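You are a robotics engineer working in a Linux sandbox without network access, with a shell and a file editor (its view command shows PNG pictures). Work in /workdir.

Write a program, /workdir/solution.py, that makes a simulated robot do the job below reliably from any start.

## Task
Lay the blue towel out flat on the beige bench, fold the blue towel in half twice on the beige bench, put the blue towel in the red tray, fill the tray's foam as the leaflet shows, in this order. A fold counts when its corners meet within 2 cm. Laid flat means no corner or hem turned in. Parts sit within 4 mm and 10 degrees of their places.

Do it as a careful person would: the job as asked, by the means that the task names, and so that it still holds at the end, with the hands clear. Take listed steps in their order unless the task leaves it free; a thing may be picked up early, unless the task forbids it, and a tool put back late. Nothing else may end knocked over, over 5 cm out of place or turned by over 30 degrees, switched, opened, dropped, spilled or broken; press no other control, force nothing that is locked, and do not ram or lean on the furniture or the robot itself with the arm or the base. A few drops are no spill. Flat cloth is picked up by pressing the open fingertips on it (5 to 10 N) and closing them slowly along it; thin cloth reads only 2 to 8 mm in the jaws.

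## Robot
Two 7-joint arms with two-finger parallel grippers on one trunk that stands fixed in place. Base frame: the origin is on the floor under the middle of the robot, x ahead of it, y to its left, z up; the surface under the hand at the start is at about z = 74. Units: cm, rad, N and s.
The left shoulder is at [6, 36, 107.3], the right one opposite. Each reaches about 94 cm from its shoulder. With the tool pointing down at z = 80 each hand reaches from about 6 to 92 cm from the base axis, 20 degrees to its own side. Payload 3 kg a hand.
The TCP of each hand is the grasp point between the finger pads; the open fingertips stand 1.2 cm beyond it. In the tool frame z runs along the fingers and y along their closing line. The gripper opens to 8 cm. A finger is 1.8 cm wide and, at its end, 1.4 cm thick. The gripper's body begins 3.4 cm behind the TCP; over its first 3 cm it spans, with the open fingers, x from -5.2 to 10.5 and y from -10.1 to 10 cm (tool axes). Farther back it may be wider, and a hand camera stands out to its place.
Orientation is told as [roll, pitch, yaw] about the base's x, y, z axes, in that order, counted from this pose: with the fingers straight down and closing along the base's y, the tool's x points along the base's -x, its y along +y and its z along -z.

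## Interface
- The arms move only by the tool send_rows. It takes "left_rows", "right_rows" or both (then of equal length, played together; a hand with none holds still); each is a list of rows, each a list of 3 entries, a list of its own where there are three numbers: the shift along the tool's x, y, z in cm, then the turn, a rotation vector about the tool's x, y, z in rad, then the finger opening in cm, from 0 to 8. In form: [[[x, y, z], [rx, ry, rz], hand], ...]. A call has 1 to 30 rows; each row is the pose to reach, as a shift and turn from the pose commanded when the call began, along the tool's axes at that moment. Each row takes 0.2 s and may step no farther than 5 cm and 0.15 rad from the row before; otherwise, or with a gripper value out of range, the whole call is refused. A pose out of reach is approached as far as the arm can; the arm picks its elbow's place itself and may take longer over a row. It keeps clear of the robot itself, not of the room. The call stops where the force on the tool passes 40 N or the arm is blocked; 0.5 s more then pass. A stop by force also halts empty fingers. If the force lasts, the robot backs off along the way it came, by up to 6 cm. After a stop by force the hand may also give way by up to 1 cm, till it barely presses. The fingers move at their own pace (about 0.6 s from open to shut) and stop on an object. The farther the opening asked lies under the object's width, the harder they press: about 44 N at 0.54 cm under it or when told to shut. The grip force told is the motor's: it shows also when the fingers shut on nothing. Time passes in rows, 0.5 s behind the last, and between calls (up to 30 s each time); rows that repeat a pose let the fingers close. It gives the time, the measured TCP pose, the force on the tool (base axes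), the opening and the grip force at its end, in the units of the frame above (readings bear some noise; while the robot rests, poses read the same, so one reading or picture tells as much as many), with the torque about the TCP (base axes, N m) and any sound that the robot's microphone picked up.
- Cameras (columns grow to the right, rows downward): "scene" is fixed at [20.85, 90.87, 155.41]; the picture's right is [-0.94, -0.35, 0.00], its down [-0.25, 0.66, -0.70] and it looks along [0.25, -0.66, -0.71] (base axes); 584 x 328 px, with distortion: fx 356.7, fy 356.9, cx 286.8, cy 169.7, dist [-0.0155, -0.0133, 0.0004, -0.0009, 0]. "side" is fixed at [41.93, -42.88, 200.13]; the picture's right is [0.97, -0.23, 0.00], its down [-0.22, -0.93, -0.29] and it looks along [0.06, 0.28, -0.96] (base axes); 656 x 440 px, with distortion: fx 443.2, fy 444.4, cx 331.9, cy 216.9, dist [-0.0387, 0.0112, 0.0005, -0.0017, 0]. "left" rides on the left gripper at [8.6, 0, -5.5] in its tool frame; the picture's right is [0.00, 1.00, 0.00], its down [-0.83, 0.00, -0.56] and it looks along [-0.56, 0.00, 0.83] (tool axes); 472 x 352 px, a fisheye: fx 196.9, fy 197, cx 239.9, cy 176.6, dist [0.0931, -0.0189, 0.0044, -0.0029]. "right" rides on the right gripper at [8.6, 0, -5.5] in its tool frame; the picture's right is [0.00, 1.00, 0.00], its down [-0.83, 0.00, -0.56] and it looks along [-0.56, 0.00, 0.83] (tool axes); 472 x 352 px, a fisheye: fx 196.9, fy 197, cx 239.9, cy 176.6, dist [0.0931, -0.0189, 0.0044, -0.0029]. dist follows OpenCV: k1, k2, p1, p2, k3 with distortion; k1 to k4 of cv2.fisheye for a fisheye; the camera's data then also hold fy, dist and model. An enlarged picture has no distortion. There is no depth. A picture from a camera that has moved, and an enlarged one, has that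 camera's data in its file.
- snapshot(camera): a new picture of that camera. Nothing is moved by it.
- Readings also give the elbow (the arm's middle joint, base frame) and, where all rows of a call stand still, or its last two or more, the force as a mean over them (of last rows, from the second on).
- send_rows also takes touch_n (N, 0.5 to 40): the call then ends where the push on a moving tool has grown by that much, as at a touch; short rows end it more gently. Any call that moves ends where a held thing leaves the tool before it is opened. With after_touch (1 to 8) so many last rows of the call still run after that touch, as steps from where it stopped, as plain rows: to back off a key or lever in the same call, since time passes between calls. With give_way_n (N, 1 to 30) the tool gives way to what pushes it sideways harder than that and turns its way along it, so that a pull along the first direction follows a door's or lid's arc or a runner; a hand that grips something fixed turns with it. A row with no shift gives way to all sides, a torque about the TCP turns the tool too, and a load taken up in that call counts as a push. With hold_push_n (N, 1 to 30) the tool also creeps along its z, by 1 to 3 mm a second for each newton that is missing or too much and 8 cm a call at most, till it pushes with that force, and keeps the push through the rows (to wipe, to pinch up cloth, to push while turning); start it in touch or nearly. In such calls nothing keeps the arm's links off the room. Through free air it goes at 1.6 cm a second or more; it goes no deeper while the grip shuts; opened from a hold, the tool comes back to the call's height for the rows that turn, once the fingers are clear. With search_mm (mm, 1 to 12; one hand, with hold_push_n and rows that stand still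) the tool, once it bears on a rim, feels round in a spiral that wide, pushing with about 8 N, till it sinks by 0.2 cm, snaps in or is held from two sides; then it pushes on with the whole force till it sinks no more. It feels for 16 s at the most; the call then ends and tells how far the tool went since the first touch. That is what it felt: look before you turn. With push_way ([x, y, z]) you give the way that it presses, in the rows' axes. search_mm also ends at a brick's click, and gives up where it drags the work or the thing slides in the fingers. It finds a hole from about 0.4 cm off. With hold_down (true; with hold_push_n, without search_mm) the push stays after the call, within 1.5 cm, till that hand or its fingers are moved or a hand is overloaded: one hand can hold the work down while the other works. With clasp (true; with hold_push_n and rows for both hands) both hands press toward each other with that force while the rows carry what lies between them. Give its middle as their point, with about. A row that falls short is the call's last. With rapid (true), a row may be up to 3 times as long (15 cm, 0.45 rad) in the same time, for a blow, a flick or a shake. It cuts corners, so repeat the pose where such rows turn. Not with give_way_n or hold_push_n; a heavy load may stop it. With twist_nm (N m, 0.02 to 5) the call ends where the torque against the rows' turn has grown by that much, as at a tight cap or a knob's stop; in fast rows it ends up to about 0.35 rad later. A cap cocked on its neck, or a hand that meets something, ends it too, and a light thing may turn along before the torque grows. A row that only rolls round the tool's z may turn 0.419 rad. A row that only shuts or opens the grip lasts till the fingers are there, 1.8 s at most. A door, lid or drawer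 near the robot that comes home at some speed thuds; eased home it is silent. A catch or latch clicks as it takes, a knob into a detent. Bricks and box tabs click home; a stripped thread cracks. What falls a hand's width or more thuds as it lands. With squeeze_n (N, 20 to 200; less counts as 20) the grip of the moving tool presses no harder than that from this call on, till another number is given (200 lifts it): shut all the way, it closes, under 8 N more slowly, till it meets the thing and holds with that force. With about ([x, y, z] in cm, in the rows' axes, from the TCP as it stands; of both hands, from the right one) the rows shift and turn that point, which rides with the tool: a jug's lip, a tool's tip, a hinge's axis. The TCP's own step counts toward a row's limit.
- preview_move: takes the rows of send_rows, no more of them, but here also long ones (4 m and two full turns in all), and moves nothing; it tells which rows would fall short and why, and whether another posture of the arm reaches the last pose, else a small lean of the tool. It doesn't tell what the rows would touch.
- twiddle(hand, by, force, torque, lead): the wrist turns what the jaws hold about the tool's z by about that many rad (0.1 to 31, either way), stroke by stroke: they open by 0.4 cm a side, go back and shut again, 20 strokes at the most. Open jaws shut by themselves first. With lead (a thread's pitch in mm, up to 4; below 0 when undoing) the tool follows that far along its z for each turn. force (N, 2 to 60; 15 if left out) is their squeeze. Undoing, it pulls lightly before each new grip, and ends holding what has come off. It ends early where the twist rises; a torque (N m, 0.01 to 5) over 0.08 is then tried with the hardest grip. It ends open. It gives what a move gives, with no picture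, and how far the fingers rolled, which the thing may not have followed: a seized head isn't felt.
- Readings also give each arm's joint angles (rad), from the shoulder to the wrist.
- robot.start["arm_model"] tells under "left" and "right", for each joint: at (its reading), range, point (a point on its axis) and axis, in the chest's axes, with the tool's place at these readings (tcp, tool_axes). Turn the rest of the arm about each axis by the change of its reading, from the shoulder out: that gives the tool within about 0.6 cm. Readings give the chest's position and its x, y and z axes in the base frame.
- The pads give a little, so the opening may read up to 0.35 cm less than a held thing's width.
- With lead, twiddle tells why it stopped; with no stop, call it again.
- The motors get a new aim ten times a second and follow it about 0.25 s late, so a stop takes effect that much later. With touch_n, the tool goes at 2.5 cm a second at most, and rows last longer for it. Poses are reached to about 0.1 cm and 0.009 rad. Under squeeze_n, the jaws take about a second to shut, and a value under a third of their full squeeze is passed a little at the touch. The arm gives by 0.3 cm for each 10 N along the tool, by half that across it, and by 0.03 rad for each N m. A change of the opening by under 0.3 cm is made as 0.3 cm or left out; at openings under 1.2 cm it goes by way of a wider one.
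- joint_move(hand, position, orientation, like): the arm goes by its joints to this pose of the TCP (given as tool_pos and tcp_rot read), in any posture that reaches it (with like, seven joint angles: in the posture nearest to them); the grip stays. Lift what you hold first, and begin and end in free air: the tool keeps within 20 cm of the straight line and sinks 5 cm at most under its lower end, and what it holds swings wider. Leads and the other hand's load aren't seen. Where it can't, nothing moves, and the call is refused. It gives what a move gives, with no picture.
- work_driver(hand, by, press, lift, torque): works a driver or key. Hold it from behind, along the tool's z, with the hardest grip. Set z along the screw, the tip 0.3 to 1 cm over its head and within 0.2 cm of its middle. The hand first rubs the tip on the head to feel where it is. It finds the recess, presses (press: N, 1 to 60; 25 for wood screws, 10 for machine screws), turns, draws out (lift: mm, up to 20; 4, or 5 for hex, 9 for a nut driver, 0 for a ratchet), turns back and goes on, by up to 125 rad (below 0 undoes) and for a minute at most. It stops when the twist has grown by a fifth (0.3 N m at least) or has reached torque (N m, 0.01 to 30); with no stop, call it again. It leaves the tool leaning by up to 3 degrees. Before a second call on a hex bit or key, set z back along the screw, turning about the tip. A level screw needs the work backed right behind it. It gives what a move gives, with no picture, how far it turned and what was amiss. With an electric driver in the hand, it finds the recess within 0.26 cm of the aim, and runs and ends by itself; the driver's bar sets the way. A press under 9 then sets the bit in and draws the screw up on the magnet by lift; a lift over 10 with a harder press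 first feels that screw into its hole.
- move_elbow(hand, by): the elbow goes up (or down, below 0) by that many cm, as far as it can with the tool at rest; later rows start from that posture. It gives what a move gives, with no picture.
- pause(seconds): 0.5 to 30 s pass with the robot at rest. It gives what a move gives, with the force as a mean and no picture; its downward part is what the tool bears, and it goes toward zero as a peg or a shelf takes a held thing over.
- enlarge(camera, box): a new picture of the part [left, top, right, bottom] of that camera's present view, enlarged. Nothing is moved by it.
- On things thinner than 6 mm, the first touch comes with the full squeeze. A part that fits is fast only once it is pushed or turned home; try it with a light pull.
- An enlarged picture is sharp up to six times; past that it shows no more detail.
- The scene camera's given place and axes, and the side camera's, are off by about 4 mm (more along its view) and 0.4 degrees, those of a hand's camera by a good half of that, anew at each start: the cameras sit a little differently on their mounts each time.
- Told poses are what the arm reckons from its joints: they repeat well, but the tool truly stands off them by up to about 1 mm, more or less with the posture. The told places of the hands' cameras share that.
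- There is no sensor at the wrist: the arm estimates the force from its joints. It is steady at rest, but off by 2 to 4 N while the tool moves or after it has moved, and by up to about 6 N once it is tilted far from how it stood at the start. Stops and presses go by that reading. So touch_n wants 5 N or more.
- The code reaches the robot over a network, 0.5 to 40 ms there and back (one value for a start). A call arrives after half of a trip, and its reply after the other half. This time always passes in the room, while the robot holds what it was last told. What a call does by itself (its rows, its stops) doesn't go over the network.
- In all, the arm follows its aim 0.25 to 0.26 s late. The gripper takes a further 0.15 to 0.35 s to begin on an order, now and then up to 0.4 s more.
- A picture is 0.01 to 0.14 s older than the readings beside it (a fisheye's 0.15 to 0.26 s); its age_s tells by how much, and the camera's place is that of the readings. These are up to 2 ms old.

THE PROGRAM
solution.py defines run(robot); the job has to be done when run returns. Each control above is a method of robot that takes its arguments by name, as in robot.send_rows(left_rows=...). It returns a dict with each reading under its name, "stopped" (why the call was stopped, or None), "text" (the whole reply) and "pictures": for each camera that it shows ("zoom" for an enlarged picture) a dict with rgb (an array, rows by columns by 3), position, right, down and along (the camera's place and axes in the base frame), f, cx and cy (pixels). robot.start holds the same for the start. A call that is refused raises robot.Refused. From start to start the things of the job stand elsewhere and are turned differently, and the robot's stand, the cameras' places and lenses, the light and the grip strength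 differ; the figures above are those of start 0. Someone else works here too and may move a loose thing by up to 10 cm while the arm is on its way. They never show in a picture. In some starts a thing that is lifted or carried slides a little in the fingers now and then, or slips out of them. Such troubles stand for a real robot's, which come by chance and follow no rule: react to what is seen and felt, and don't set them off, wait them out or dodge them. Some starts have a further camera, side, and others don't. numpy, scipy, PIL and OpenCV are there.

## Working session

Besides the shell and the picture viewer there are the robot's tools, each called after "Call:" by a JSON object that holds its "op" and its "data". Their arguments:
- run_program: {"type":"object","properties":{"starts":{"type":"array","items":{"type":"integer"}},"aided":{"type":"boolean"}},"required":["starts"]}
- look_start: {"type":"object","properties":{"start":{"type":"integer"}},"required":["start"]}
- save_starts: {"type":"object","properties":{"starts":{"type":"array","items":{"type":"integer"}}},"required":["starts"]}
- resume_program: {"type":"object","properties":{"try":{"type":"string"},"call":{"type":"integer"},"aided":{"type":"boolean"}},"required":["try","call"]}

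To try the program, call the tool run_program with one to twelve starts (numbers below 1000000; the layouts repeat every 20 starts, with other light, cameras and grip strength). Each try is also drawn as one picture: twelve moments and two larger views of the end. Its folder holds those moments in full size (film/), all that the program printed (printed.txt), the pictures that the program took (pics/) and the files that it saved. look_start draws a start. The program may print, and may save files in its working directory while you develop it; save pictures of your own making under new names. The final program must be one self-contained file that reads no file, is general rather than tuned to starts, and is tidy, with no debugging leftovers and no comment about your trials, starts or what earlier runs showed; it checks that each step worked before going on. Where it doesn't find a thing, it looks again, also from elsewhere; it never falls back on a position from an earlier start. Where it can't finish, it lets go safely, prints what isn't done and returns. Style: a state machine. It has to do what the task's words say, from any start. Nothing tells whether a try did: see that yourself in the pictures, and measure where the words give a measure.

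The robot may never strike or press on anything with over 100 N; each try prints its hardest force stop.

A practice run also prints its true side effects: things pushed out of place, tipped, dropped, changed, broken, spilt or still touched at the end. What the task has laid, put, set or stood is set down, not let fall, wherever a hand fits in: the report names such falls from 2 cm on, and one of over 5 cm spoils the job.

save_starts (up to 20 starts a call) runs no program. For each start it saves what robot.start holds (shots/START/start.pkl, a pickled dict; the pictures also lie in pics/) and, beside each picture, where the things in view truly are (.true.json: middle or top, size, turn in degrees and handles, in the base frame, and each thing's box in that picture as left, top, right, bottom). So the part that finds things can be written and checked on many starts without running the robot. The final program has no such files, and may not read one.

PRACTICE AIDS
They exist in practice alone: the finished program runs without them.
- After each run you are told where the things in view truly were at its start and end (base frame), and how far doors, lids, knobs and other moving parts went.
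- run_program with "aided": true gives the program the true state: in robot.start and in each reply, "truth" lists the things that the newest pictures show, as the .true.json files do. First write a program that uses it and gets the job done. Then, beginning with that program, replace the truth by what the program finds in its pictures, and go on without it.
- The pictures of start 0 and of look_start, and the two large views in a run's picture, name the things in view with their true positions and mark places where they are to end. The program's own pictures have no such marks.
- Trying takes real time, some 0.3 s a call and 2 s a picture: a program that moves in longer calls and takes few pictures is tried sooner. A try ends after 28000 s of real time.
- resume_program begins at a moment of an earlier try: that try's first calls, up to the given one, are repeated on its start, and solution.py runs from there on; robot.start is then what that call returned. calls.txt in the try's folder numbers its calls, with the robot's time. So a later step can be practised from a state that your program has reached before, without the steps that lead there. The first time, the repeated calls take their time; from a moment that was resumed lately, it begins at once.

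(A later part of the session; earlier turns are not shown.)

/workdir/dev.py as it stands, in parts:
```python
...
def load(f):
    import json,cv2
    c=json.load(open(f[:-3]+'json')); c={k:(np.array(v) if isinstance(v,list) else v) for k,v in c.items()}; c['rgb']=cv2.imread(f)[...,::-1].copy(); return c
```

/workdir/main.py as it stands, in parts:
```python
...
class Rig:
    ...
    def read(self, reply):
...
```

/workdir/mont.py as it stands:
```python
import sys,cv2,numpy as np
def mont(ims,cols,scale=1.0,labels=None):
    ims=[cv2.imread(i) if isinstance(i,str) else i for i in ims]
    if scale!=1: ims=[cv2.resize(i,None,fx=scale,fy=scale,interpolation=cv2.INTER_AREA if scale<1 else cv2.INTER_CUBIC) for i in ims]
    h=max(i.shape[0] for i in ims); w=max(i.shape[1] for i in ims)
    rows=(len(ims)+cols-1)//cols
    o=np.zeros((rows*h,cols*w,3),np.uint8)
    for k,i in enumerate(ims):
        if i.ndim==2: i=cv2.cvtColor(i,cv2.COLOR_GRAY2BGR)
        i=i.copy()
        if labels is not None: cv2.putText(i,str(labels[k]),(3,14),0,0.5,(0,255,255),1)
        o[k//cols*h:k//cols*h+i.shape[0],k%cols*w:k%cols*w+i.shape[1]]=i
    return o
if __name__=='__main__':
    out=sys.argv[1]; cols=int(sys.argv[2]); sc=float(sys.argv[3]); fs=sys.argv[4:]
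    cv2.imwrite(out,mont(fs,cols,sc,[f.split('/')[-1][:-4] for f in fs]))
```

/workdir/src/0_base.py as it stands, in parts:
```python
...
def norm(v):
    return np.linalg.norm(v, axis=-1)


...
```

```bash
cd /workdir && cat pick.py | head -40; ls tries 2>/dev/null | tail -8; ls; cat devrun.py dev.py
```

```text
import glob,cv2,sys,re
from mont import mont
# pick.py cols size run:call,call ...   (pictures by call number)
cols,sz=map(int,sys.argv[1:3]); ims=[]
for a in sys.argv[3:]:
    d,cs=a.split(':'); dd=glob.glob(f'runs/{d}')[0]
    P=sorted(x for x in glob.glob(dd+'/pics/*_zoom.png'))
    C=[int(l.split()[0]) for l in open(dd+'/calls.log') if l.split()[1]=='enlarge']
    for c in cs.split(','):
        x=P[min(range(len(C)),key=lambda i:abs(C[i]-int(c)))]
        i=cv2.imread(x); k=sz/max(i.shape[:2]); i=cv2.resize(i,None,fx=k,fy=k,interpolation=cv2.INTER_AREA); cv2.putText(i,dd.split('start')[1]+':'+c,(3,14),0,.45,(0,255,255),1); ims.append(i)
cv2.imwrite('tmp/a.png',mont(ims,cols))
__pycache__
build.py
core.py
data
dev.py
devrun.py
exp.py
heapshow.py
kin.py
last.py
lg.sh
lib.py
main.py
mont.py
pick.py
pics
runs
scenes.py
shots
show.py
showlook.py
solution.py
src
st.sh
start0
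sub.py
t_col.py
t_corner.py
t_fall.py
t_fall2.py
t_foam.py
t_part.py
tmp
import sys,traceback,pickle,os
import main
from main import *
from dev import Spy
NAMES={p.name:p for p in LEAFLET_ORDER}
def mark(j):
    b,t,r=j.bench,j.towel,j.robot
    S=dict(aim={h:a.copy() for h,a in j.rig.aim.items()},trim=j.rig.trim,mount=j.rig.mount,bench={k:v for k,v in vars(b).items() if k not in('rig','parts','seated','carried','fallen','lost')},parts={p.name:q for p,q in b.parts.items()},seated=[p.name for p in b.seated],towel=dict(centre=t.centre,lane=t.lane,hint=t.hint),job=dict(visits=j.visits,done=j.done,rim=j.rim,tried=j.tried),scene=t.scene if j.rim is not None and len(j.done)==1 else None)
    pickle.dump(S,open('state%d.pkl'%r.n,'wb')); return '@%d t%.0f'%(r.n,r.t)
def restore(j,run,n):
    S=pickle.load(open('/workdir/runs/%s_start%d/state%d.pkl'%(run,j.robot.no,n),'rb'))
    j.rig.aim,j.rig.trim,j.rig.mount=S['aim'],S['trim'],S['mount']; vars(j.bench).update(S['bench']); vars(j.towel).update(S['towel']); vars(j).update(S.get('job',{})); j.towel.scene=S.get('scene')
    j.bench.parts={NAMES[k]:q for k,q in S['parts'].items()}; j.bench.seated=[NAMES[k] for k in S['seated']]
def info(j,folds):
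    r,rim,v=j.robot,j.rim,j.towel.scene; R=Rectangle(rim); r.tw('look%d'%folds); r.keep('look%d_%d'%(folds,r.n),(rim,v.rgb.astype(np.uint8),v.origin))
    print('   neat',is_neat(v,rim,folds),R.size,'area %.0f fill %.3f gap %.1f'%(area(rim),area(rim)/R.size.prod(),R.corner_gap()),'groove %.1f %.1f'%(grooves(v,rim,1.0),grooves(v,rim,1.8)),'c',R.centre-[r.edge,j.towel.lane],'%.2f'%heading(R.u))
Job.mark=mark; Job.info=info
def guard(robot,go):
    r=Spy(robot)
    try: go(Job(r),r)
    except Setback as e: print('ABORT',e)
    except Exception: print(traceback.format_exc())
    r.report()
def variant(V):
    p='/workdir/tmp/count'; n=int(open(p).read()); open(p,'w').write(str(n+1)); print('variant',n,V[n%len(V)]); return V[n%len(V)]
def truth(r,parts=LEAFLET_ORDER):
    print('   T',' '.join('%s %s t%s y%s'%(p.name[:3],r.truth[p.name]['centre'],r.truth[p.name].get('tilt'),r.truth[p.name]['yaw']) for p in parts if p.name in r.truth))
def topple(j,part):
    b,rig=j.bench,j.rig; goal=b.parts[part].copy(); b.inspect('left',part,goal); put=b.take('left',part,b.parts[part]); a=rig.aim['left']
    tip=a[4:6]@perp(towards(a[3])); d=0.75 if tip<0.2 else -0.75
    if part is BITS and rig.width['left']<3: lean=a[4:6]+leaning(perp(towards(a[3])),0.7); z=a[2]+4
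    else: lean=a[4:6]+leaning(towards(a[3]),d); z=a[2]+0.5
    rig.move(left=[way(z=z),way(lean=lean)]); b.let_go('left',6); print()
def falls(j,r):
    main.V['fall']=1; j.survey(); b,rig=j.bench,j.rig; j.clear()
    if r.no%2:
        spot=b.free_spot('left',OIL,(b.edge+10,b.leaflet[0]-12),(b.home[1]+50,b.end-10))
        for tip in (-0.8,0.95):
            yaw=-1.57; p=way(spot,92,yaw,leaning(towards(yaw),tip),0); rig.move(left=[way(z=100),filled(way(z=100),p),p])
            print('room',room(filled(way(z=80),p),b.obstacles()))
            if room(filled(way(z=79),p),b.obstacles())>0.3: rig.move(left=way(z=81)); rig.attempt(step=.4,options={'touch_n':6},left=way(z=75)); print('tip',tip,rig.pos['left'])
            rig.move(left=way(z=95))
        b.withdraw('left')
    for group in ((OIL,COUPLING,BITS),(LOCK,PLUGS)):
        for part in group:
            try: topple(j,part)
            except Setback as e: print('topple',e); j.let_go()
        for k in range(2):
            try: b.find_loose(); print('found; lost',[p.name for p in b.lost]); truth(r); break
            except (Setback,r.Refused) as e: print('SETBACK',e); j.let_go(); truth(r)
    r.snapshot(camera='scene'); truth(r)
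def sabotage(j):
    b,rig=j.bench,j.rig; let_go=b.let_go; seen=set()
    def bad(hand,opening):
        if b.carried and b.carried[1] in b.seated and b.carried[1] not in seen:
            seen.add(b.carried[1]); a=rig.aim[hand].copy(); d=towards(len(seen)*2.1)*(0.7 if b.carried[1] in(TIN,OIL,BITS) else 0.5)
            rig.move(**{hand:[way(z=a[2]+2.2),way(a[:2]+d)]}); opening+=1
        let_go(hand,opening)
    b.let_go=bad; sits=b.sits
    def s2(h,p): ok=sits(h,p); truth(j.robot,[p]); return ok
    b.sits=s2
def once(j):
    ft=j.fold_twice
    def f():
        try: return ft()
        except Setback as e: print('STOP',e); j.let_go(); return None
    j.fold_twice=f
import re,sys,os,time,pickle
import numpy as np
np.set_printoptions(precision=2,suppress=True,legacy='1.25',linewidth=200)
class Spy:
    """logs every call"""
    def __init__(s,robot):
        s._r=robot; s.start=robot.start; s.Refused=robot.Refused; s.truth={}; s.n=0; s.t0=time.time(); s.t=0
        s.f=open('calls.log','w',buffering=1); s._see(robot.start)
        s.no=int(re.findall(r'start(\d+)',os.getcwd())[-1])
        s.T=pickle.load(open('/workdir/data/truth.pkl','rb'))[s.no%20]
        s.edge=s.T['beige bench_top']['top'][0]-23.75; s.ty=s.T['red tray']['centre'][1]+11.5; s.o=np.array([s.edge,s.ty,74])
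        if 'left' not in s.start.get('pictures',{}) or 'right' not in s.start['pictures']:
            s.start=dict(s.start); s.start['pictures']={}
            for c in('left','right'): q=robot.snapshot(camera=c); s._see(q); s.start['pictures'].update(q['pictures'])
            s.start.setdefault('arm_model',pickle.load(open('/workdir/shots/0/start.pkl','rb'))['arm_model'])
        sys.stdout=open('log.txt','w',buffering=1)
    def _see(s,r):
        for t in r.get('truth',[]): s.truth[t['name']+('_top' if 'top' in t else '')]=t
    def __getattr__(s,name):
        fn=getattr(s._r,name)
        def call(**kw):
            r=fn(**kw); s._see(r); s.n+=1
            o=' '.join(f'{k}={v}' for k,v in kw.items() if not k.endswith('rows'))
            hs=[h for h in('left','right') if h+'_rows' in kw or kw.get('hand')==h]
            l=f"{s.n} {name} {o}"
            if 'left_tool_pos' in r:
                s.t=r['time']; l+=f" t{r['time']}"
                for h in hs: l+=f" |{h[0]}{len(kw.get(h+'_rows',[]))} {r[h+'_tool_pos']} {np.round(r[h+'_tcp_rot'],2).tolist()} w{r[h+'_gripper_width']} F{r[h+'_ft_force']} q{np.round(r[h+'_joint angles'],1).tolist()}"
            known=('tool_pos','tcp_rot','ft_force','torque:','gripper_width','grip_force','joint angles','elbow:','joints allow','chest ','time:','mean force','stops so far','stops so')
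            ex=[x for x in r['text'].split('\n') if x.strip() and not any(k in x for k in known)] if name not in('snapshot','enlarge') else []
            if ex:
                l+=' !! '+' / '.join(ex)
                if name!='preview_move' and 'changed by as much' not in ex[0] and 'since the first touch' not in ex[0]: print(f'  !!{s.n}',re.sub(r' out of reach, approached as far as the arm can| \(the readings are from after the stop\)|; the commanded pose is now the measured one|the force on the tool passed its| \(1 is at the shoulder\)','',' / '.join(ex))[:150])
            s.f.write(l.replace(', ',',')+'\n')
            return r
        return call
    def tw(s,tag):
        t=s.truth.get('blue towel')
        if t: print(f"[{tag}] #{s.n} t{s.t:.0f}/{time.time()-s.t0:.0f}",' '.join('(%.1f %.1f %.1f)'%tuple(np.array(c)-s.o) for c in t.get('own_corners')),t.get('lies_open'),'top %.1f'%(t.get('top_z')-74),s.meet())
        else: print(f"[{tag}] #{s.n} t{s.t:.0f}/{time.time()-s.t0:.0f}")
    def meet(s):
        o=s.own(); d=sorted(np.linalg.norm(o[i]-o[k]) for i in range(4) for k in range(i))
        return 'MEET %.1f'%d[-1] if d[-1]<8 else 'meet %.1f'%d[1] if d[1]<8 else ''
    def report(s):
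        T=s.truth
        if 'red tray' not in T: return
        from main import LEAFLET_ORDER,pocket_of,vec,wrap
        t=T['red tray']; tray=vec(*t['centre'][:2],74,np.radians(t['yaw']+90)); s.tw('end')
        print('END tray',tray[:2]-s.T['red tray']['centre'][:2],'%.1f'%np.degrees(tray[3]),' '.join('%s %.2f/%.2f/%.0f'%(p.name[:3],np.linalg.norm(T[p.name]['centre'][:2]-pocket_of(p,tray)[:2]),T[p.name]['centre'][2]-s.T[p.name]['centre'][2]-.5,np.degrees(wrap(np.radians(T[p.name]['yaw'])-pocket_of(p,tray)[3],p.period)) if p.period else 0) for p in LEAFLET_ORDER if p.name in T))
    def own(s): return np.array(s.truth['blue towel']['own_corners'])[:,:2]
    def keep(s,name,obj): pickle.dump((obj,s.truth),open(name+'.pkl','wb'))

def load(f):
    import json,cv2
    c=json.load(open(f[:-3]+'json')); c={k:(np.array(v) if isinstance(v,list) else v) for k,v in c.items()}; c['rgb']=cv2.imread(f)[...,::-1].copy(); return c
```

```bash
cd /workdir && python pick.py 4 400 074_start245:132,135,138,140 074_start241:117,121,124,126 074_start241:154,157,160,163 074_start247:166,169,172,175 && python - <<'E'
import json,glob
f=sorted(glob.glob('/workdir/shots/0/*.true.json')+glob.glob('/workdir/shots/0/pics/*.true.json'))
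t=json.load(open(f[0]))
for x in (t if isinstance(t,list) else t.get('things',[])):
    if 'towel' in x['name']: print(x)
E
```

```text
{'name': 'blue towel', 'centre': [50.6, -1.5, 76.1], 'corners': [[61.7, -4.2, 75.8], [56.4, 5.3, 75.9], [36.6, 2.3, 74.5], [39.8, -8.2, 75.3]], 'top_z': 80.0, 'own_corners': [[53.5, 1.0, 74.1], [61.7, -4.2, 75.8], [54.1, -10.4, 74.1], [37.4, 3.6, 74.1]], 'lies_open': 0.3, 'box': [33, -57, 181, 118]}
```

View /workdir/tmp/a.png

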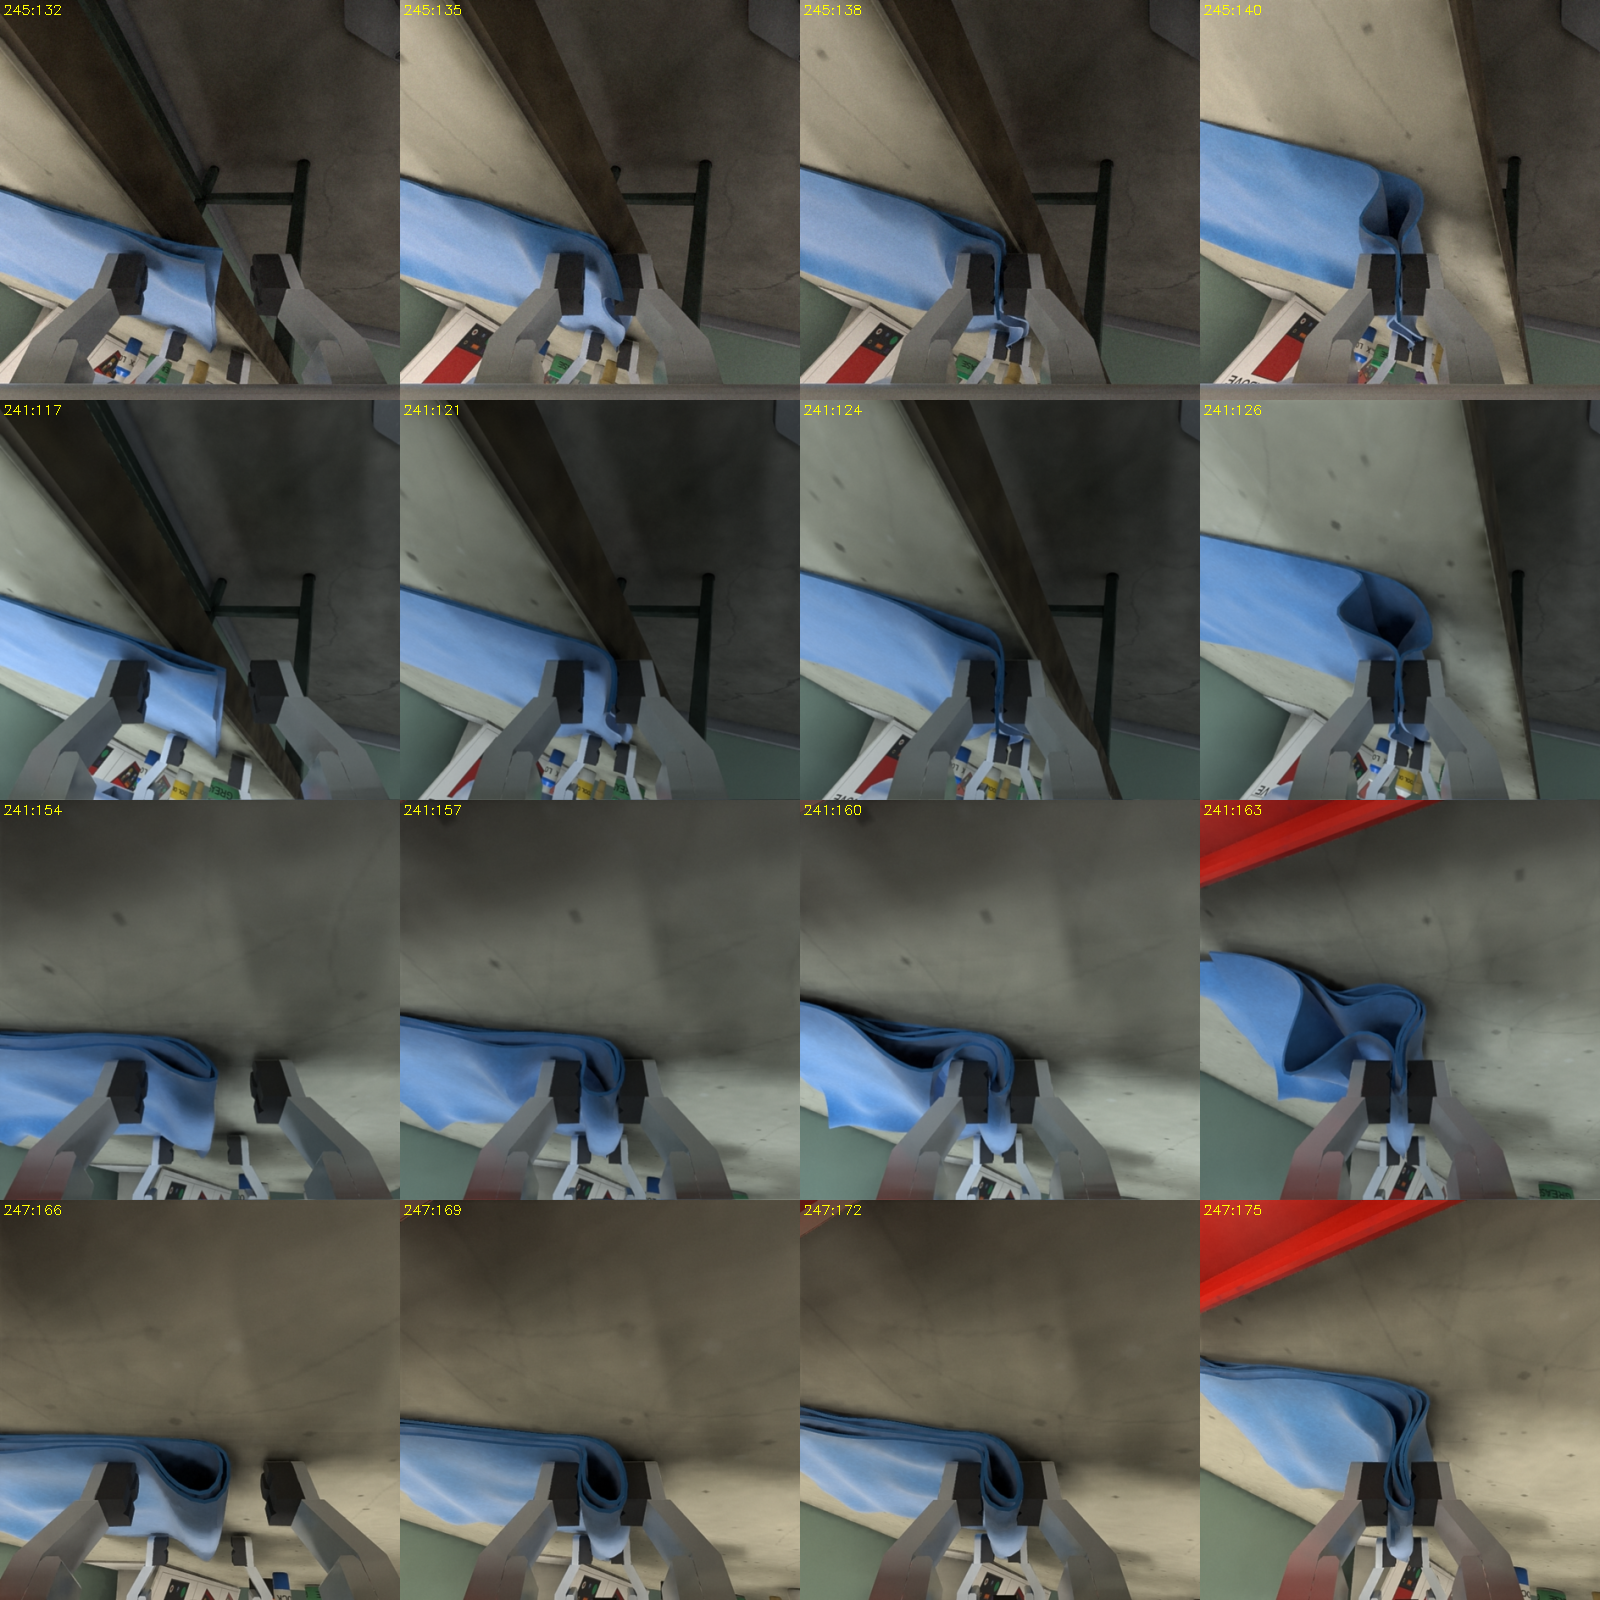

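```bash
cd /workdir && f(){ awk -v a=$2 -v b=$3 '$1>=a && $1<=b' runs/074_start$1/calls.log | grep -v enlarge | sed 's/ q\[[^]]*\]//g' | cut -c1-420; echo; }; f 241 152 163; f 245 130 140; f 250 104 113; f 229 93 103; f 241 115 126; f 247 128 138; grep -v '^\[look\|^  press' runs/074_start244/log.txt | tail -12 | cut -c1-250
```

```text
152 send_rows  t285.0 |l1 [54.8,-0.99,76.15] [0.06,-0.25,-1.93] w4.29 F[2.4,1.6,-0.1] |r1 [50.11,-13.35,76.11] [-0.06,-0.25,1.22] w4.29 F[0.7,0.8,0.3]
153 send_rows  t286.5 |l5 [54.84,-0.98,75.62] [0.06,-0.24,-1.93] w4.29 F[0.6,2.9,9.4] |r5 [50.09,-13.33,75.64] [-0.07,-0.25,1.22] w4.29 F[-1.8,-0.6,11.1]
155 send_rows squeeze_n=200 t290.4 |l12 [55.83,-1.22,75.67] [0.11,-0.25,-1.94] w1.7 F[0.0,-0.5,0.2] |r12 [51.22,-13.65,75.75] [-0.12,-0.25,1.24] w1.78 F[-2.3,1.3,5.8] !! stopped in row 11 (left hand): the held thing left the tool; the commanded pose is now the measured one
156 send_rows squeeze_n=200 t291.9 |l2 [56.03,-1.36,75.68] [0.13,-0.25,-1.94] w1.35 F[-3.8,4.8,9.2] |r2 [51.22,-13.64,75.68] [-0.14,-0.25,1.24] w1.46 F[-5.0,3.1,14.8]
158 send_rows  t297.9 |l3 [56.33,-1.55,75.74] [0.2,-0.25,-1.95] w0.81 F[-3.9,5.4,9.7] |r3 [51.41,-13.76,75.72] [-0.19,-0.25,1.25] w0.84 F[-8.1,4.3,13.7]
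159 send_rows  t298.6 |l1 [56.33,-1.56,75.74] [0.2,-0.25,-1.95] w0.81 F[-3.8,5.5,9.6] |r1 [51.41,-13.76,75.72] [-0.19,-0.25,1.25] w0.84 F[-8.1,4.4,13.6]
161 send_rows  t299.4 |l1 [56.33,-1.56,75.74] [0.2,-0.25,-1.95] w0.81 F[-3.9,5.4,9.6] |r1 [51.41,-13.76,75.72] [-0.19,-0.25,1.25] w0.84 F[-8.0,4.2,13.6]
162 send_rows  t300.9 |l5 [59.05,-2.54,78.48] [0.2,-0.25,-1.95] w0.54 F[0.5,-0.6,-1.6] |r5 [54.36,-14.92,78.4] [-0.2,-0.25,1.24] w0.65 F[-2.6,2.8,1.5]

130 send_rows  t233.4 |l1 [33.06,7.28,76.17] [0.05,-0.25,-1.93] w3.61 F[-1.5,1.2,0.0] |r1 [28.69,-4.94,75.44] [-0.34,-0.25,1.26] w4.34 F[2.6,-1.7,-2.2]
131 send_rows  t234.9 |l5 [33.11,7.3,75.56] [0.05,-0.25,-1.93] w3.61 F[-0.4,2.7,8.4] |r5 [28.7,-4.87,74.83] [-0.34,-0.25,1.26] w4.39 F[1.8,-2.3,6.5]
133 send_rows squeeze_n=200 t239.8 |l12 [33.93,7.01,75.64] [0.1,-0.24,-1.94] w1.25 F[-1.1,2.3,0.8] |r12 [30.08,-5.48,75.41] [-0.35,-0.24,1.26] w1.12 F[1.6,-1.3,-0.5] !! stopped in row 12 (left hand): the held thing left the tool; the commanded pose is now the measured one
134 send_rows squeeze_n=200 t241.2 |l1 [34.08,6.96,75.6] [0.1,-0.25,-1.94] w1.3 F[-2.4,5.9,9.0] |r1 [29.89,-5.39,75.31] [-0.34,-0.24,1.26] w1.35 F[-1.2,-2.0,11.6]
136 send_rows  t247.8 |l3 [34.55,6.75,75.78] [0.15,-0.25,-1.94] w0.26 F[-0.3,0.7,0.7] |r3 [30.27,-5.5,75.77] [-0.34,-0.24,1.26] w0.36 F[1.4,-0.2,4.6]
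137 send_rows  t248.5 |l1 [34.55,6.75,75.78] [0.15,-0.25,-1.94] w0.26 F[-0.2,0.7,0.6] |r1 [30.27,-5.5,75.77] [-0.34,-0.24,1.26] w0.36 F[1.3,-0.1,4.7]
139 send_rows  t249.9 |l4 [37.14,5.79,78.53] [0.15,-0.25,-1.94] w0.26 F[-2.6,-0.1,-0.8] |r4 [32.97,-6.58,78.39] [-0.33,-0.24,1.26] w0.26 F[1.6,-0.5,-3.1]

104 send_rows  t193.7 |l1 [37.94,4.79,76.24] [0.05,-0.26,-1.93] w3.61 F[-1.0,-0.4,1.3] |r1 [33.63,-7.4,75.46] [-0.33,-0.24,1.26] w4.5 F[-0.9,-1.2,2.7]
105 send_rows  t195.2 |l5 [37.97,4.82,75.58] [0.05,-0.25,-1.93] w3.61 F[-0.1,0.5,6.2] |r5 [33.65,-7.37,74.81] [-0.34,-0.24,1.26] w4.54 F[-0.4,-1.2,8.0]
107 send_rows squeeze_n=200 t203.7 |l14 [39.02,4.46,75.61] [0.1,-0.25,-1.93] w1.29 F[0.7,2.8,8.9] |r14 [34.98,-7.88,75.32] [-0.34,-0.25,1.26] w1.33 F[-1.2,0.1,5.7]
109 send_rows  t210.2 |l3 [39.25,4.35,75.81] [0.15,-0.25,-1.94] w0.26 F[-0.7,-0.9,1.9] |r3 [35.4,-8.05,75.74] [-0.33,-0.25,1.26] w0.29 F[-0.8,-1.3,1.2]
110 send_rows  t210.9 |l1 [39.25,4.35,75.81] [0.15,-0.25,-1.94] w0.26 F[-0.5,-1.2,2.1] |r1 [35.4,-8.05,75.74] [-0.33,-0.25,1.26] w0.29 F[-0.8,-1.2,1.1]
112 send_rows  t212.3 |l4 [41.93,3.38,78.6] [0.14,-0.25,-1.95] w0.26 F[-0.9,-0.3,0.7] |r4 [38.02,-9.06,78.48] [-0.33,-0.25,1.26] w0.27 F[-3.0,0.8,-1.5]

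93 send_rows  t173.1 |l1 [38.51,4.21,76.18] [0.05,-0.25,-1.9] w3.58 F[-0.1,-1.0,1.4] |r1 [34.11,-7.69,75.61] [-0.34,-0.25,1.28] w3.63 F[0.8,0.3,0.9]
94 send_rows  t174.6 |l5 [38.5,4.25,75.56] [0.05,-0.25,-1.9] w3.58 F[-0.4,1.3,8.4] |r5 [34.1,-7.71,74.98] [-0.34,-0.24,1.28] w3.66 F[1.9,-1.7,7.5]
96 send_rows squeeze_n=200 t178.9 |l10 [39.35,3.95,75.6] [0.1,-0.25,-1.92] w1.44 F[-5.4,6.3,11.4] |r10 [35.09,-8.08,75.36] [-0.34,-0.25,1.28] w1.32 F[0.2,-0.1,8.9]
98 send_rows  t184.9 |l3 [39.79,3.78,75.84] [0.14,-0.25,-1.92] w0.55 F[-2.5,2.2,3.5] |r3 [35.51,-8.23,75.68] [-0.34,-0.24,1.28] w0.38 F[0.3,-1.0,1.9]
99 send_rows  t185.6 |l1 [39.79,3.79,75.85] [0.14,-0.25,-1.92] w0.55 F[-2.2,2.0,3.4] |r1 [35.51,-8.23,75.68] [-0.34,-0.24,1.28] w0.38 F[0.3,-1.1,2.0]
101 send_rows  t186.3 |l1 [39.79,3.79,75.85] [0.14,-0.25,-1.92] w0.55 F[-2.1,2.0,3.4] |r1 [35.51,-8.23,75.68] [-0.34,-0.24,1.28] w0.38 F[0.3,-1.2,1.9]
102 send_rows  t187.6 |l4 [42.53,2.89,78.53] [0.14,-0.25,-1.92] w0.2 F[-2.7,0.4,1.0] |r4 [38.19,-9.13,78.51] [-0.34,-0.24,1.28] w0.32 F[1.2,0.7,-0.1]

115 send_rows  t224.7 |l1 [38.65,5.46,76.1] [0.06,-0.24,-1.94] w3.62 F[1.7,1.6,0.4] |r1 [34.02,-6.77,75.64] [-0.34,-0.25,1.25] w4.1 F[-2.3,1.7,0.1]
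116 send_rows  t226.2 |l5 [38.7,5.54,75.58] [0.05,-0.24,-1.93] w3.62 F[0.2,3.6,12.7] |r5 [34.06,-6.79,74.9] [-0.35,-0.25,1.25] w4.13 F[-2.3,0.0,5.0]
118 send_rows squeeze_n=200 t230.4 |l12 [39.28,5.36,75.6] [0.07,-0.25,-1.94] w2.02 F[1.3,0.6,0.1] |r12 [34.91,-7.11,75.26] [-0.34,-0.25,1.25] w2.13 F[-2.1,0.8,4.5] !! stopped in row 8 (left hand): the held thing left the tool; the commanded pose is now the measured one
119 send_rows squeeze_n=200 t232.9 |l5 [39.53,5.12,75.66] [0.1,-0.25,-1.94] w1.24 F[1.7,0.9,3.4] |r5 [35.05,-7.24,75.41] [-0.34,-0.25,1.26] w1.24 F[-2.4,0.1,2.2] !! stopped in row 5 (left hand): the held thing left the tool; the commanded pose is now the measured one
120 send_rows squeeze_n=200 t233.6 |l1 [39.59,5.09,75.6] [0.09,-0.25,-1.94] w1.27 F[-2.1,6.3,13.0] |r1 [35.08,-7.26,75.37] [-0.34,-0.25,1.26] w1.24 F[-4.4,0.4,9.2]
122 send_rows  t240.2 |l3 [40.2,4.89,76.0] [0.15,-0.25,-1.95] w0.16 F[3.2,0.6,7.3] |r3 [35.68,-7.41,76.05] [-0.34,-0.25,1.26] w0.32 F[1.0,1.1,11.5]
123 send_rows  t240.9 |l1 [40.2,4.88,76.0] [0.15,-0.25,-1.95] w0.16 F[3.0,0.9,7.8] |r1 [35.68,-7.42,76.05] [-0.34,-0.25,1.26] w0.32 F[0.9,1.2,11.4]
125 send_rows  t242.3 |l4 [42.72,3.95,78.48] [0.15,-0.25,-1.95] w0.16 F[1.8,2.2,-0.9] |r4 [38.29,-8.46,78.39] [-0.34,-0.25,1.26] w0.27 F[-1.1,2.4,1.8]

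128 send_rows  t255.3 |l1 [38.01,4.6,76.21] [0.05,-0.25,-1.94] w3.62 F[0.0,0.8,1.2] |r1 [33.5,-7.91,75.48] [-0.34,-0.24,1.26] w4.28 F[1.5,-0.1,-1.3]
129 send_rows  t256.8 |l5 [38.1,4.61,75.54] [0.05,-0.25,-1.94] w3.62 F[1.1,2.5,7.4] |r5 [33.43,-7.84,74.85] [-0.34,-0.24,1.26] w4.32 F[1.5,0.5,6.9]
131 send_rows squeeze_n=200 t261.8 |l12 [38.99,4.25,75.58] [0.1,-0.24,-1.94] w1.3 F[-0.1,1.2,2.8] |r12 [34.63,-8.28,75.43] [-0.34,-0.24,1.26] w1.24 F[-0.6,0.9,1.2] !! stopped in row 12 (right hand): the held thing left the tool; the commanded pose is now the measured one
132 send_rows squeeze_n=200 t262.5 |l1 [39.03,4.22,75.58] [0.1,-0.25,-1.94] w1.33 F[-4.0,4.8,9.8] |r1 [34.66,-8.29,75.38] [-0.34,-0.24,1.25] w1.24 F[-2.4,1.1,6.1]
134 send_rows  t264.5 |l3 [39.51,3.96,75.72] [0.14,-0.25,-1.95] w0.19 F[-0.5,0.4,1.0] |r3 [35.2,-8.65,75.75] [-0.35,-0.24,1.25] w0.31 F[0.4,-1.5,3.4]
135 send_rows  t265.2 |l1 [39.51,3.97,75.73] [0.14,-0.25,-1.95] w0.19 F[-0.5,0.2,1.1] |r1 [35.2,-8.65,75.75] [-0.35,-0.24,1.25] w0.31 F[0.4,-1.4,3.4]
137 send_rows  t266.5 |l4 [42.15,3.01,78.5] [0.14,-0.25,-1.95] w0.19 F[0.5,0.1,-0.7] |r4 [37.77,-9.55,78.43] [-0.34,-0.24,1.25] w0.28 F[-0.7,0.8,-2.6]

>> assess @83 t149
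   neat True [33.58 33.12] area 1115 fill 1.003 gap 0.3 groove 0.0 0.0 c [17.82 -0.29] 0.01
>> fold_once @86 t154
  place [ 9.1 10.9  2.   1.7]
  span 31.3 [0 1 2 5]
  !!98 left hand: row 24 (row 24: the arm would meet the other arm; short by 0.9 cm and 0.052 rad) / right hand: row 24 (row 24: the arm would meet the other
Setback in 'fold_once': a move was cut short
  !!99 right hand: row 1 (row 1: the arm would meet the other arm; short by 1.9 cm and 0.0 rad)
Giving up on 'tidy'.
Not done: fold it twice; put it in the tray; fill the foam; put the tray back
[end] #103 t184/552 (19.5 8.3 0.3) (-1.0 18.5 -8.6) (1.3 19.6 -8.2) (20.2 8.8 0.1) 0.27 top 2.5 meet 2.5
END tray [ 0.4 -6.6] -1.0 oil 74.70/-0.50/0 gre 83.08/-0.50/0 bit 80.70/-0.50/-89 thr 81.93/-0.50/0 air 80.24/-0.50/0 ear 58.30/-0.50/-16
```

```bash
cd /workdir && ls runs/074_start241 && awk '$1+0>=113 && $1+0<=127' runs/074_start241/calls.txt | cut -c1-200; awk '$1+0>=152 && $1+0<=163' runs/074_start241/calls.txt | cut -c1-200;  awk '$1+0>=128 && $1+0<=138' runs/074_start247/calls.txt | cut -c1-200; awk '$1>=72 && $1<=80' runs/074_start241/calls.log | sed 's/ q\[[^]]*\]//g' | cut -c1-300
```

```text
calls.log
calls.txt
film
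film.png
log.txt
look0_66.pkl
look0_87.pkl
look0_94.pkl
look1_112.pkl
look2_136.pkl
look2_150.pkl
look2_178.pkl
pics
printed.txt
solution.py
state0.pkl
state112.pkl
state136.pkl
state178.pkl
state48.pkl
state63.pkl
state66.pkl
state8.pkl
state84.pkl
state87.pkl
state91.pkl
state94.pkl
113 221.1 s joint_move
114 223.9 s send_rows
115 224.7 s send_rows
116 226.2 s send_rows
117 226.2 s enlarge
118 230.4 s send_rows
119 232.9 s send_rows
120 233.6 s send_rows
121 233.6 s enlarge
122 240.2 s send_rows
123 240.9 s send_rows
124 240.9 s enlarge
125 242.3 s send_rows
126 242.3 s enlarge
127 246.8 s send_rows
152 285.0 s send_rows
153 286.5 s send_rows
154 286.5 s enlarge
155 290.4 s send_rows
156 291.9 s send_rows
157 291.9 s enlarge
158 297.9 s send_rows
159 298.6 s send_rows
160 298.6 s enlarge
161 299.4 s send_rows
162 300.9 s send_rows
163 300.9 s enlarge
128 255.3 s send_rows
129 256.8 s send_rows
130 256.8 s enlarge
131 261.8 s send_rows
132 262.5 s send_rows
133 262.5 s enlarge
134 264.5 s send_rows
135 265.2 s send_rows
136 265.2 s enlarge
137 266.5 s send_rows
138 266.5 s enlarge
72 send_rows  t132.0 |l4 [50.5,6.64,78.44] [0.0,0.0,-1.44] w0.24 F[1.4,0.2,-1.8] |r4 [67.26,-6.26,78.43] [0.0,0.0,1.76] w0.24 F[-1.5,0.6,2.1]
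73 send_rows  t135.8 |l15 [57.1,4.16,108.96] [0.0,0.0,-1.57] w0.24 F[0.2,-0.5,-0.1] |r15 [57.15,-14.83,109.0] [-0.0,-0.0,-0.0] w0.24 F[0.0,-1.7,0.3]
74 send_rows  t136.8 |l2 [57.07,4.7,108.96] [0.0,0.0,-1.57] w0.24 F[0.2,-0.5,0.2] |r2 [57.12,-15.33,108.98] [-0.0,-0.0,-0.0] w0.24 F[-2.5,0.2,1.0]
75 send_rows  t137.7 |l2 [57.09,5.94,108.93] [0.0,0.0,-1.57] w0.24 F[-0.3,0.5,0.1] |r2 [57.11,-16.6,108.95] [-0.0,-0.0,-0.0] w0.24 F[0.0,1.1,0.3]
76 send_rows  t138.6 |l2 [57.07,6.93,109.02] [0.0,0.0,-1.57] w0.24 F[0.9,1.4,-0.7] |r2 [57.09,-17.62,108.98] [-0.0,-0.0,-0.0] w0.24 F[-0.2,0.1,0.7]
77 send_rows  t139.6 |l2 [57.05,7.69,109.0] [0.0,0.0,-1.57] w0.24 F[1.8,1.1,-1.8] |r2 [57.04,-18.34,108.97] [-0.0,-0.0,-0.0] w0.24 F[-2.0,0.8,-0.3]
78 send_rows  t140.5 |l2 [57.02,7.99,109.02] [0.01,0.0,-1.57] w0.24 F[1.5,-2.9,-1.4] |r2 [57.07,-18.71,108.96] [0.0,-0.0,0.0] w0.24 F[-1.9,4.1,-0.3]
79 send_rows  t142.4 |l7 [71.09,7.67,107.01] [0.45,0.0,-1.57] w0.24 F[-0.7,-0.5,-1.0] |r7 [71.1,-18.38,107.0] [0.0,-0.45,0.0] w0.24 F[-0.5,3.0,-0.4]
80 send_rows  t146.4 |l17 [43.08,7.76,80.97] [0.0,0.0,-1.57] w0.24 F[1.3,0.3,0.3] |r17 [43.06,-18.35,81.0] [-0.0,0.0,0.0] w0.24 F[-0.7,0.8,0.2]
```

```bash
cd /workdir && cat > tmp/t3.py <<'E'
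import re,glob,numpy as np
for d in sorted(glob.glob('runs/0[67]*_start*')):
    try: L=open(d+'/log.txt').read()
    except: continue
    ev=re.findall(r'\[(\w+)\] #(\d+) t(\d+)/\d+ ((?:\([^)]*\) ){4})',L)
    C={int(l.split()[0]):l for l in open(d+'/calls.log')}
    for a,b in zip(ev,ev[1:]):
        if a[0]=='narrow' and b[0]=='shut':
            P,Q=(np.array([[float(x) for x in c.split()] for c in re.findall(r'\(([^)]*)\)',e[3])]) for e in(a,b))
            far=P[:,0]>15; kind='stow' if far.sum()==4 else 'fold' if far.sum()==2 else 'other'
            dd=np.linalg.norm((Q-P)[far,:2],axis=1).max() if far.any() else 0
            prev=[C[k] for k in range(int(a[1])-1,0,-1) if k in C and ' t' in C[k]][0]; l=C[int(a[1])+1]
            t=lambda s: float(re.search(r' t([\d.]+)',s)[1])
            print(d[5:],kind,'dt %.1f drag %.1f'%(t(l)-t(prev),dd),'w',re.findall(r' w([\d.]+)',prev),re.findall(r' w([\d.]+)',l),'Fz',re.findall(r',([-\d.]+)\] q',prev),re.findall(r',([-\d.]+)\] q',l),'STOP' if '!!' in l else '')
E
python tmp/t3.py | sed "s/'//g"; awk '$1>=69 && $1<=72' runs/074_start241/calls.log | sed 's/ q\[[^]]*\]//g' | cut -c1-300;  awk '$1>=96 && $1<=101' runs/074_start241/calls.log | sed 's/ q\[[^]]*\]//g' | cut -c1-300
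```

```text
066_start183 fold dt 6.1 drag 0.0 w [1.25, 1.36] [0.7, 0.37] Fz [8.5, 10.7] [3.9, 7.6] 
066_start192 fold dt 6.2 drag 0.3 w [1.27, 1.32] [0.0, 0.65] Fz [11.0, 8.2] [0.8, 2.2] 
066_start192 fold dt 6.2 drag 0.5 w [1.2, 1.15] [0.07, 0.3] Fz [10.1, 8.2] [0.7, 2.9] 
066_start195 fold dt 2.6 drag 0.0 w [1.3, 1.13] [0.76, 0.3] Fz [9.0, 8.2] [7.3, 13.0] 
067_start164 stow dt 6.4 drag 0.6 w [1.18, 1.25] [0.87, 0.72] Fz [6.8, 4.5] [0.0, 1.4] 
068_start164 stow dt 2.4 drag 0.4 w [1.22, 1.22] [0.42, 0.68] Fz [11.1, 6.1] [1.2, -0.6] 
069_start200 fold dt 6.2 drag 0.1 w [1.15, 1.18] [0.38, 0.36] Fz [7.2, 15.0] [1.7, 9.7] 
069_start200 fold dt 6.7 drag 0.1 w [1.32, 1.2] [0.0, 0.48] Fz [11.1, 13.5] [0.3, 12.2] 
069_start200 fold dt 1.3 drag 0.6 w [1.27, 1.39] [0.5, 0.29] Fz [7.9, 11.6] [6.3, 23.2] STOP
069_start200 stow dt 6.2 drag 0.4 w [1.43, 1.3] [0.6, 0.69] Fz [6.3, 14.8] [0.3, 7.7] 
069_start201 fold dt 6.2 drag 0.3 w [1.34, 1.38] [0.45, 0.67] Fz [9.5, 8.2] [5.8, 2.5] 
069_start201 stow dt 1.7 drag 0.5 w [1.15, 1.25] [0.58, 0.67] Fz [7.1, 8.6] [3.0, 1.3] 
069_start202 fold dt 6.7 drag 0.1 w [1.3, 1.18] [0.44, 0.4] Fz [10.8, 13.3] [1.7, 6.8] 
069_start202 stow dt 1.8 drag 0.4 w [1.32, 1.24] [0.55, 0.23] Fz [9.1, 7.0] [2.9, -0.8] 
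069_start203 fold dt 6.7 drag 0.5 w [1.16, 1.12] [0.3, 0.32] Fz [9.4, 8.4] [11.2, 1.4] 
069_start203 stow dt 6.2 drag 0.9 w [1.25, 1.14] [0.42, 0.27] Fz [7.9, 7.0] [4.3, -0.4] 
069_start204 fold dt 6.6 drag 0.5 w [1.32, 2.0] [0.34, 0.44] Fz [10.1, 7.0] [7.5, 10.0] 
069_start204 stow dt 1.7 drag 0.6 w [1.24, 1.2] [0.54, 0.24] Fz [8.8, 6.8] [6.7, -0.6] 
069_start205 fold dt 6.7 drag 0.0 w [1.18, 1.3] [0.65, 0.4] Fz [10.8, 8.2] [5.8, 2.1] 
069_start205 stow dt 6.2 drag 0.5 w [1.3, 1.36] [0.71, 0.78] Fz [9.9, 9.0] [2.8, 0.1] 
069_start206 fold dt 1.5 drag 0.1 w [1.28, 1.25] [0.41, 0.2] Fz [10.6, 9.0] [7.7, 5.7] 
069_start207 fold dt 6.6 drag 0.6 w [1.32, 1.17] [0.18, 0.33] Fz [9.4, 10.2] [8.3, 10.7] 
069_start207 stow dt 6.1 drag 0.5 w [1.14, 1.2] [0.39, 0.48] Fz [6.8, 12.1] [8.7, 8.7] 
069_start208 fold dt 6.7 drag 0.0 w [1.27, 1.22] [0.34, 0.39] Fz [9.1, 8.3] [3.0, 5.2] 
069_start208 stow dt 6.1 drag 0.3 w [1.33, 1.14] [0.65, 0.44] Fz [5.2, 7.0] [1.4, 0.5] 
069_start209 fold dt 6.7 drag 0.0 w [1.26, 1.29] [0.18, 0.41] Fz [7.4, 5.1] [11.6, 2.0] 
069_start209 stow dt 2.0 drag 1.1 w [1.18, 1.15] [0.44, 0.22] Fz [7.2, 9.7] [4.6, 0.5] 
069_start210 fold dt 1.8 drag 0.0 w [1.22, 1.15] [0.32, 0.26] Fz [9.3, 9.2] [8.2, 0.0] 
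069_start210 stow dt 2.1 drag 0.5 w [1.3, 1.33] [0.43, 0.24] Fz [7.4, 9.2] [0.7, -0.3] 
069_start211 fold dt 6.7 drag 0.0 w [1.32, 1.24] [0.4, 0.62] Fz [8.4, 17.3] [4.9, 4.1] 
069_start211 stow dt 2.7 drag 0.4 w [1.32, 1.28] [0.32, 0.42] Fz [6.2, 11.6] [4.4, 3.0] 
071_start202 fold dt 2.2 drag 0.1 w [1.26, 1.2] [0.19, 0.27] Fz [9.6, 9.7] [1.0, 8.5] 
071_start202 fold dt 2.3 drag 0.0 w [1.24, 1.34] [0.27, 0.38] Fz [9.7, 13.8] [4.2, 5.5] 
071_start204 fold dt 6.2 drag 0.0 w [1.32, 1.32] [0.5, 0.62] Fz [9.4, 9.4] [2.0, 1.0] 
071_start204 fold dt 6.1 drag 0.2 w [1.22, 1.34] [0.18, 0.64] Fz [11.4, 7.1] [2.9, 2.2] 
071_start207 fold dt 6.6 drag 0.6 w [1.2, 1.2] [0.18, 0.33] Fz [9.8, 12.7] [10.8, 10.4] 
071_start217 fold dt 2.2 drag 0.9 w [1.25, 1.41] [0.66, 0.37] Fz [7.4, 10.7] [0.9, 5.8] 
071_start219 fold dt 1.8 drag 0.0 w [1.26, 1.31] [0.67, 0.32] Fz [9.5, 16.7] [6.5, 9.2] 
071_start219 fold dt 6.2 drag 0.3 w [1.28, 1.14] [0.24, 0.34] Fz [8.8, 17.2] [-0.6, 13.4] 
072_start202 fold dt 0.6 drag 0.8 w [1.15, 1.13] [1.13, 1.28] Fz [11.1, 25.2] [1.9, -0.5] STOP
072_start207 fold dt 6.8 drag 1.5 w [1.35, 1.29] [0.3, 0.3] Fz [10.3, 10.3] [10.0, 6.7] 
072_start217 fold dt 6.8 drag 0.9 w [1.28, 1.1] [0.66, 0.4] Fz [7.7, 12.0] [1.6, 6.7] 
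073_start221 fold dt 1.8 drag 0.1 w [1.27, 1.27] [0.18, 0.32] Fz [8.2, 9.1] [0.3, 8.6] 
073_start224 fold dt 6.7 drag 0.3 w [1.22, 1.25] [0.26, 0.31] Fz [9.6, 9.9] [13.9, 8.0] 
073_start225 fold dt 1.6 drag 1.3 w [1.29, 1.22] [0.18, 0.35] Fz [10.1, 7.9] [10.9, 9.0] 
073_start227 fold dt 6.7 drag 1.4 w [1.4, 1.62] [0.73, 0.28] Fz [9.1, 13.9] [3.2, 8.6] 
073_start230 fold dt 6.1 drag 0.6 w [1.28, 1.27] [0.49, 0.35] Fz [9.1, 12.3] [4.0, 8.8] 
074_start229 fold dt 6.0 drag 1.6 w [1.44, 1.32] [0.55, 0.38] Fz [11.4, 8.9] [3.5, 1.9] 
074_start229 stow dt 1.3 drag 0.3 w [1.38, 1.29] [0.33, 0.23] Fz [10.8, 12.1] [11.5, 2.0] STOP
074_start241 fold dt 6.6 drag 0.5 w [1.27, 1.24] [0.16, 0.32] Fz [13.0, 9.2] [7.3, 11.5] 
074_start241 stow dt 6.0 drag 2.3 w [1.35, 1.46] [0.81, 0.84] Fz [9.2, 14.8] [9.7, 13.7] 
074_start245 fold dt 6.6 drag 0.4 w [1.3, 1.35] [0.26, 0.36] Fz [9.0, 11.6] [0.7, 4.6] 
074_start247 fold dt 2.0 drag 0.0 w [1.33, 1.24] [0.19, 0.31] Fz [9.8, 6.1] [1.0, 3.4] 
074_start247 stow dt 2.0 drag 0.5 w [1.44, 1.52] [1.08, 1.26] Fz [8.8, 10.4] [8.7, 11.2] 
074_start250 fold dt 6.5 drag 0.9 w [1.29, 1.33] [0.26, 0.29] Fz [8.9, 5.7] [1.9, 1.2] 
074_start250 stow dt 2.0 drag 0.4 w [1.29, 1.26] [1.07, 0.45] Fz [6.7, 8.8] [9.7, 5.8] 
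69 send_rows  t126.3 |l1 [50.47,6.66,75.94] [0.0,0.0,-1.44] w4.0 F[2.0,1.7,0.1] |r1 [67.29,-6.23,75.99] [0.01,0.0,1.75] w3.94 F[-0.9,0.4,1.5]
70 send_rows  t127.9 |l5 [50.48,6.7,75.39] [0.0,0.0,-1.44] w4.0 F[-0.4,4.1,7.2] |r5 [67.32,-6.22,75.37] [0.0,0.0,1.75] w3.94 F[-2.2,-0.9,8.1]
71 send_rows squeeze_n=200 t130.7 |l7 [50.54,6.61,75.39] [0.0,0.0,-1.44] w0.24 F[2.5,1.6,5.9] |r7 [67.32,-6.17,75.4] [-0.0,-0.0,1.76] w0.24 F[-0.3,-0.2,7.0]
72 send_rows  t132.0 |l4 [50.5,6.64,78.44] [0.0,0.0,-1.44] w0.24 F[1.4,0.2,-1.8] |r4 [67.26,-6.26,78.43] [0.0,0.0,1.76] w0.24 F[-1.5,0.6,2.1]
96 send_rows  t176.4 |l1 [54.07,9.52,75.95] [0.0,0.0,-1.56] w4.4 F[1.6,0.7,-0.3] |r1 [54.29,-20.65,75.96] [0.0,0.0,1.58] w4.35 F[-0.3,0.6,1.3]
97 send_rows  t178.0 |l5 [54.07,9.55,75.42] [0.0,0.0,-1.56] w4.4 F[-0.1,3.5,7.5] |r5 [54.33,-20.71,75.38] [0.0,0.0,1.58] w4.35 F[-2.6,-1.4,8.1]
98 send_rows squeeze_n=200 t181.0 |l7 [54.08,9.47,75.39] [0.0,0.0,-1.57] w0.24 F[-0.6,1.2,8.4] |r7 [54.33,-20.66,75.38] [-0.0,0.0,1.58] w0.24 F[-3.9,0.4,7.8]
99 send_rows  t182.3 |l4 [54.04,9.57,78.48] [0.0,0.0,-1.57] w0.24 F[2.0,0.7,0.2] |r4 [54.27,-20.74,78.51] [-0.0,0.0,1.58] w0.24 F[-0.2,1.7,0.7]
100 send_rows  t184.2 |l7 [54.17,8.91,92.98] [0.0,0.0,-1.57] w0.24 F[0.9,0.7,-0.7] |r7 [54.15,-20.13,93.02] [0.0,0.0,1.57] w0.24 F[-1.9,-0.2,2.6]
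101 send_rows  t185.2 |l2 [54.13,9.1,92.96] [0.0,0.0,-1.57] w0.24 F[1.2,0.9,-0.5] |r2 [54.19,-20.3,92.99] [0.0,0.0,1.57] w0.24 F[-1.8,-0.4,2.2]
```

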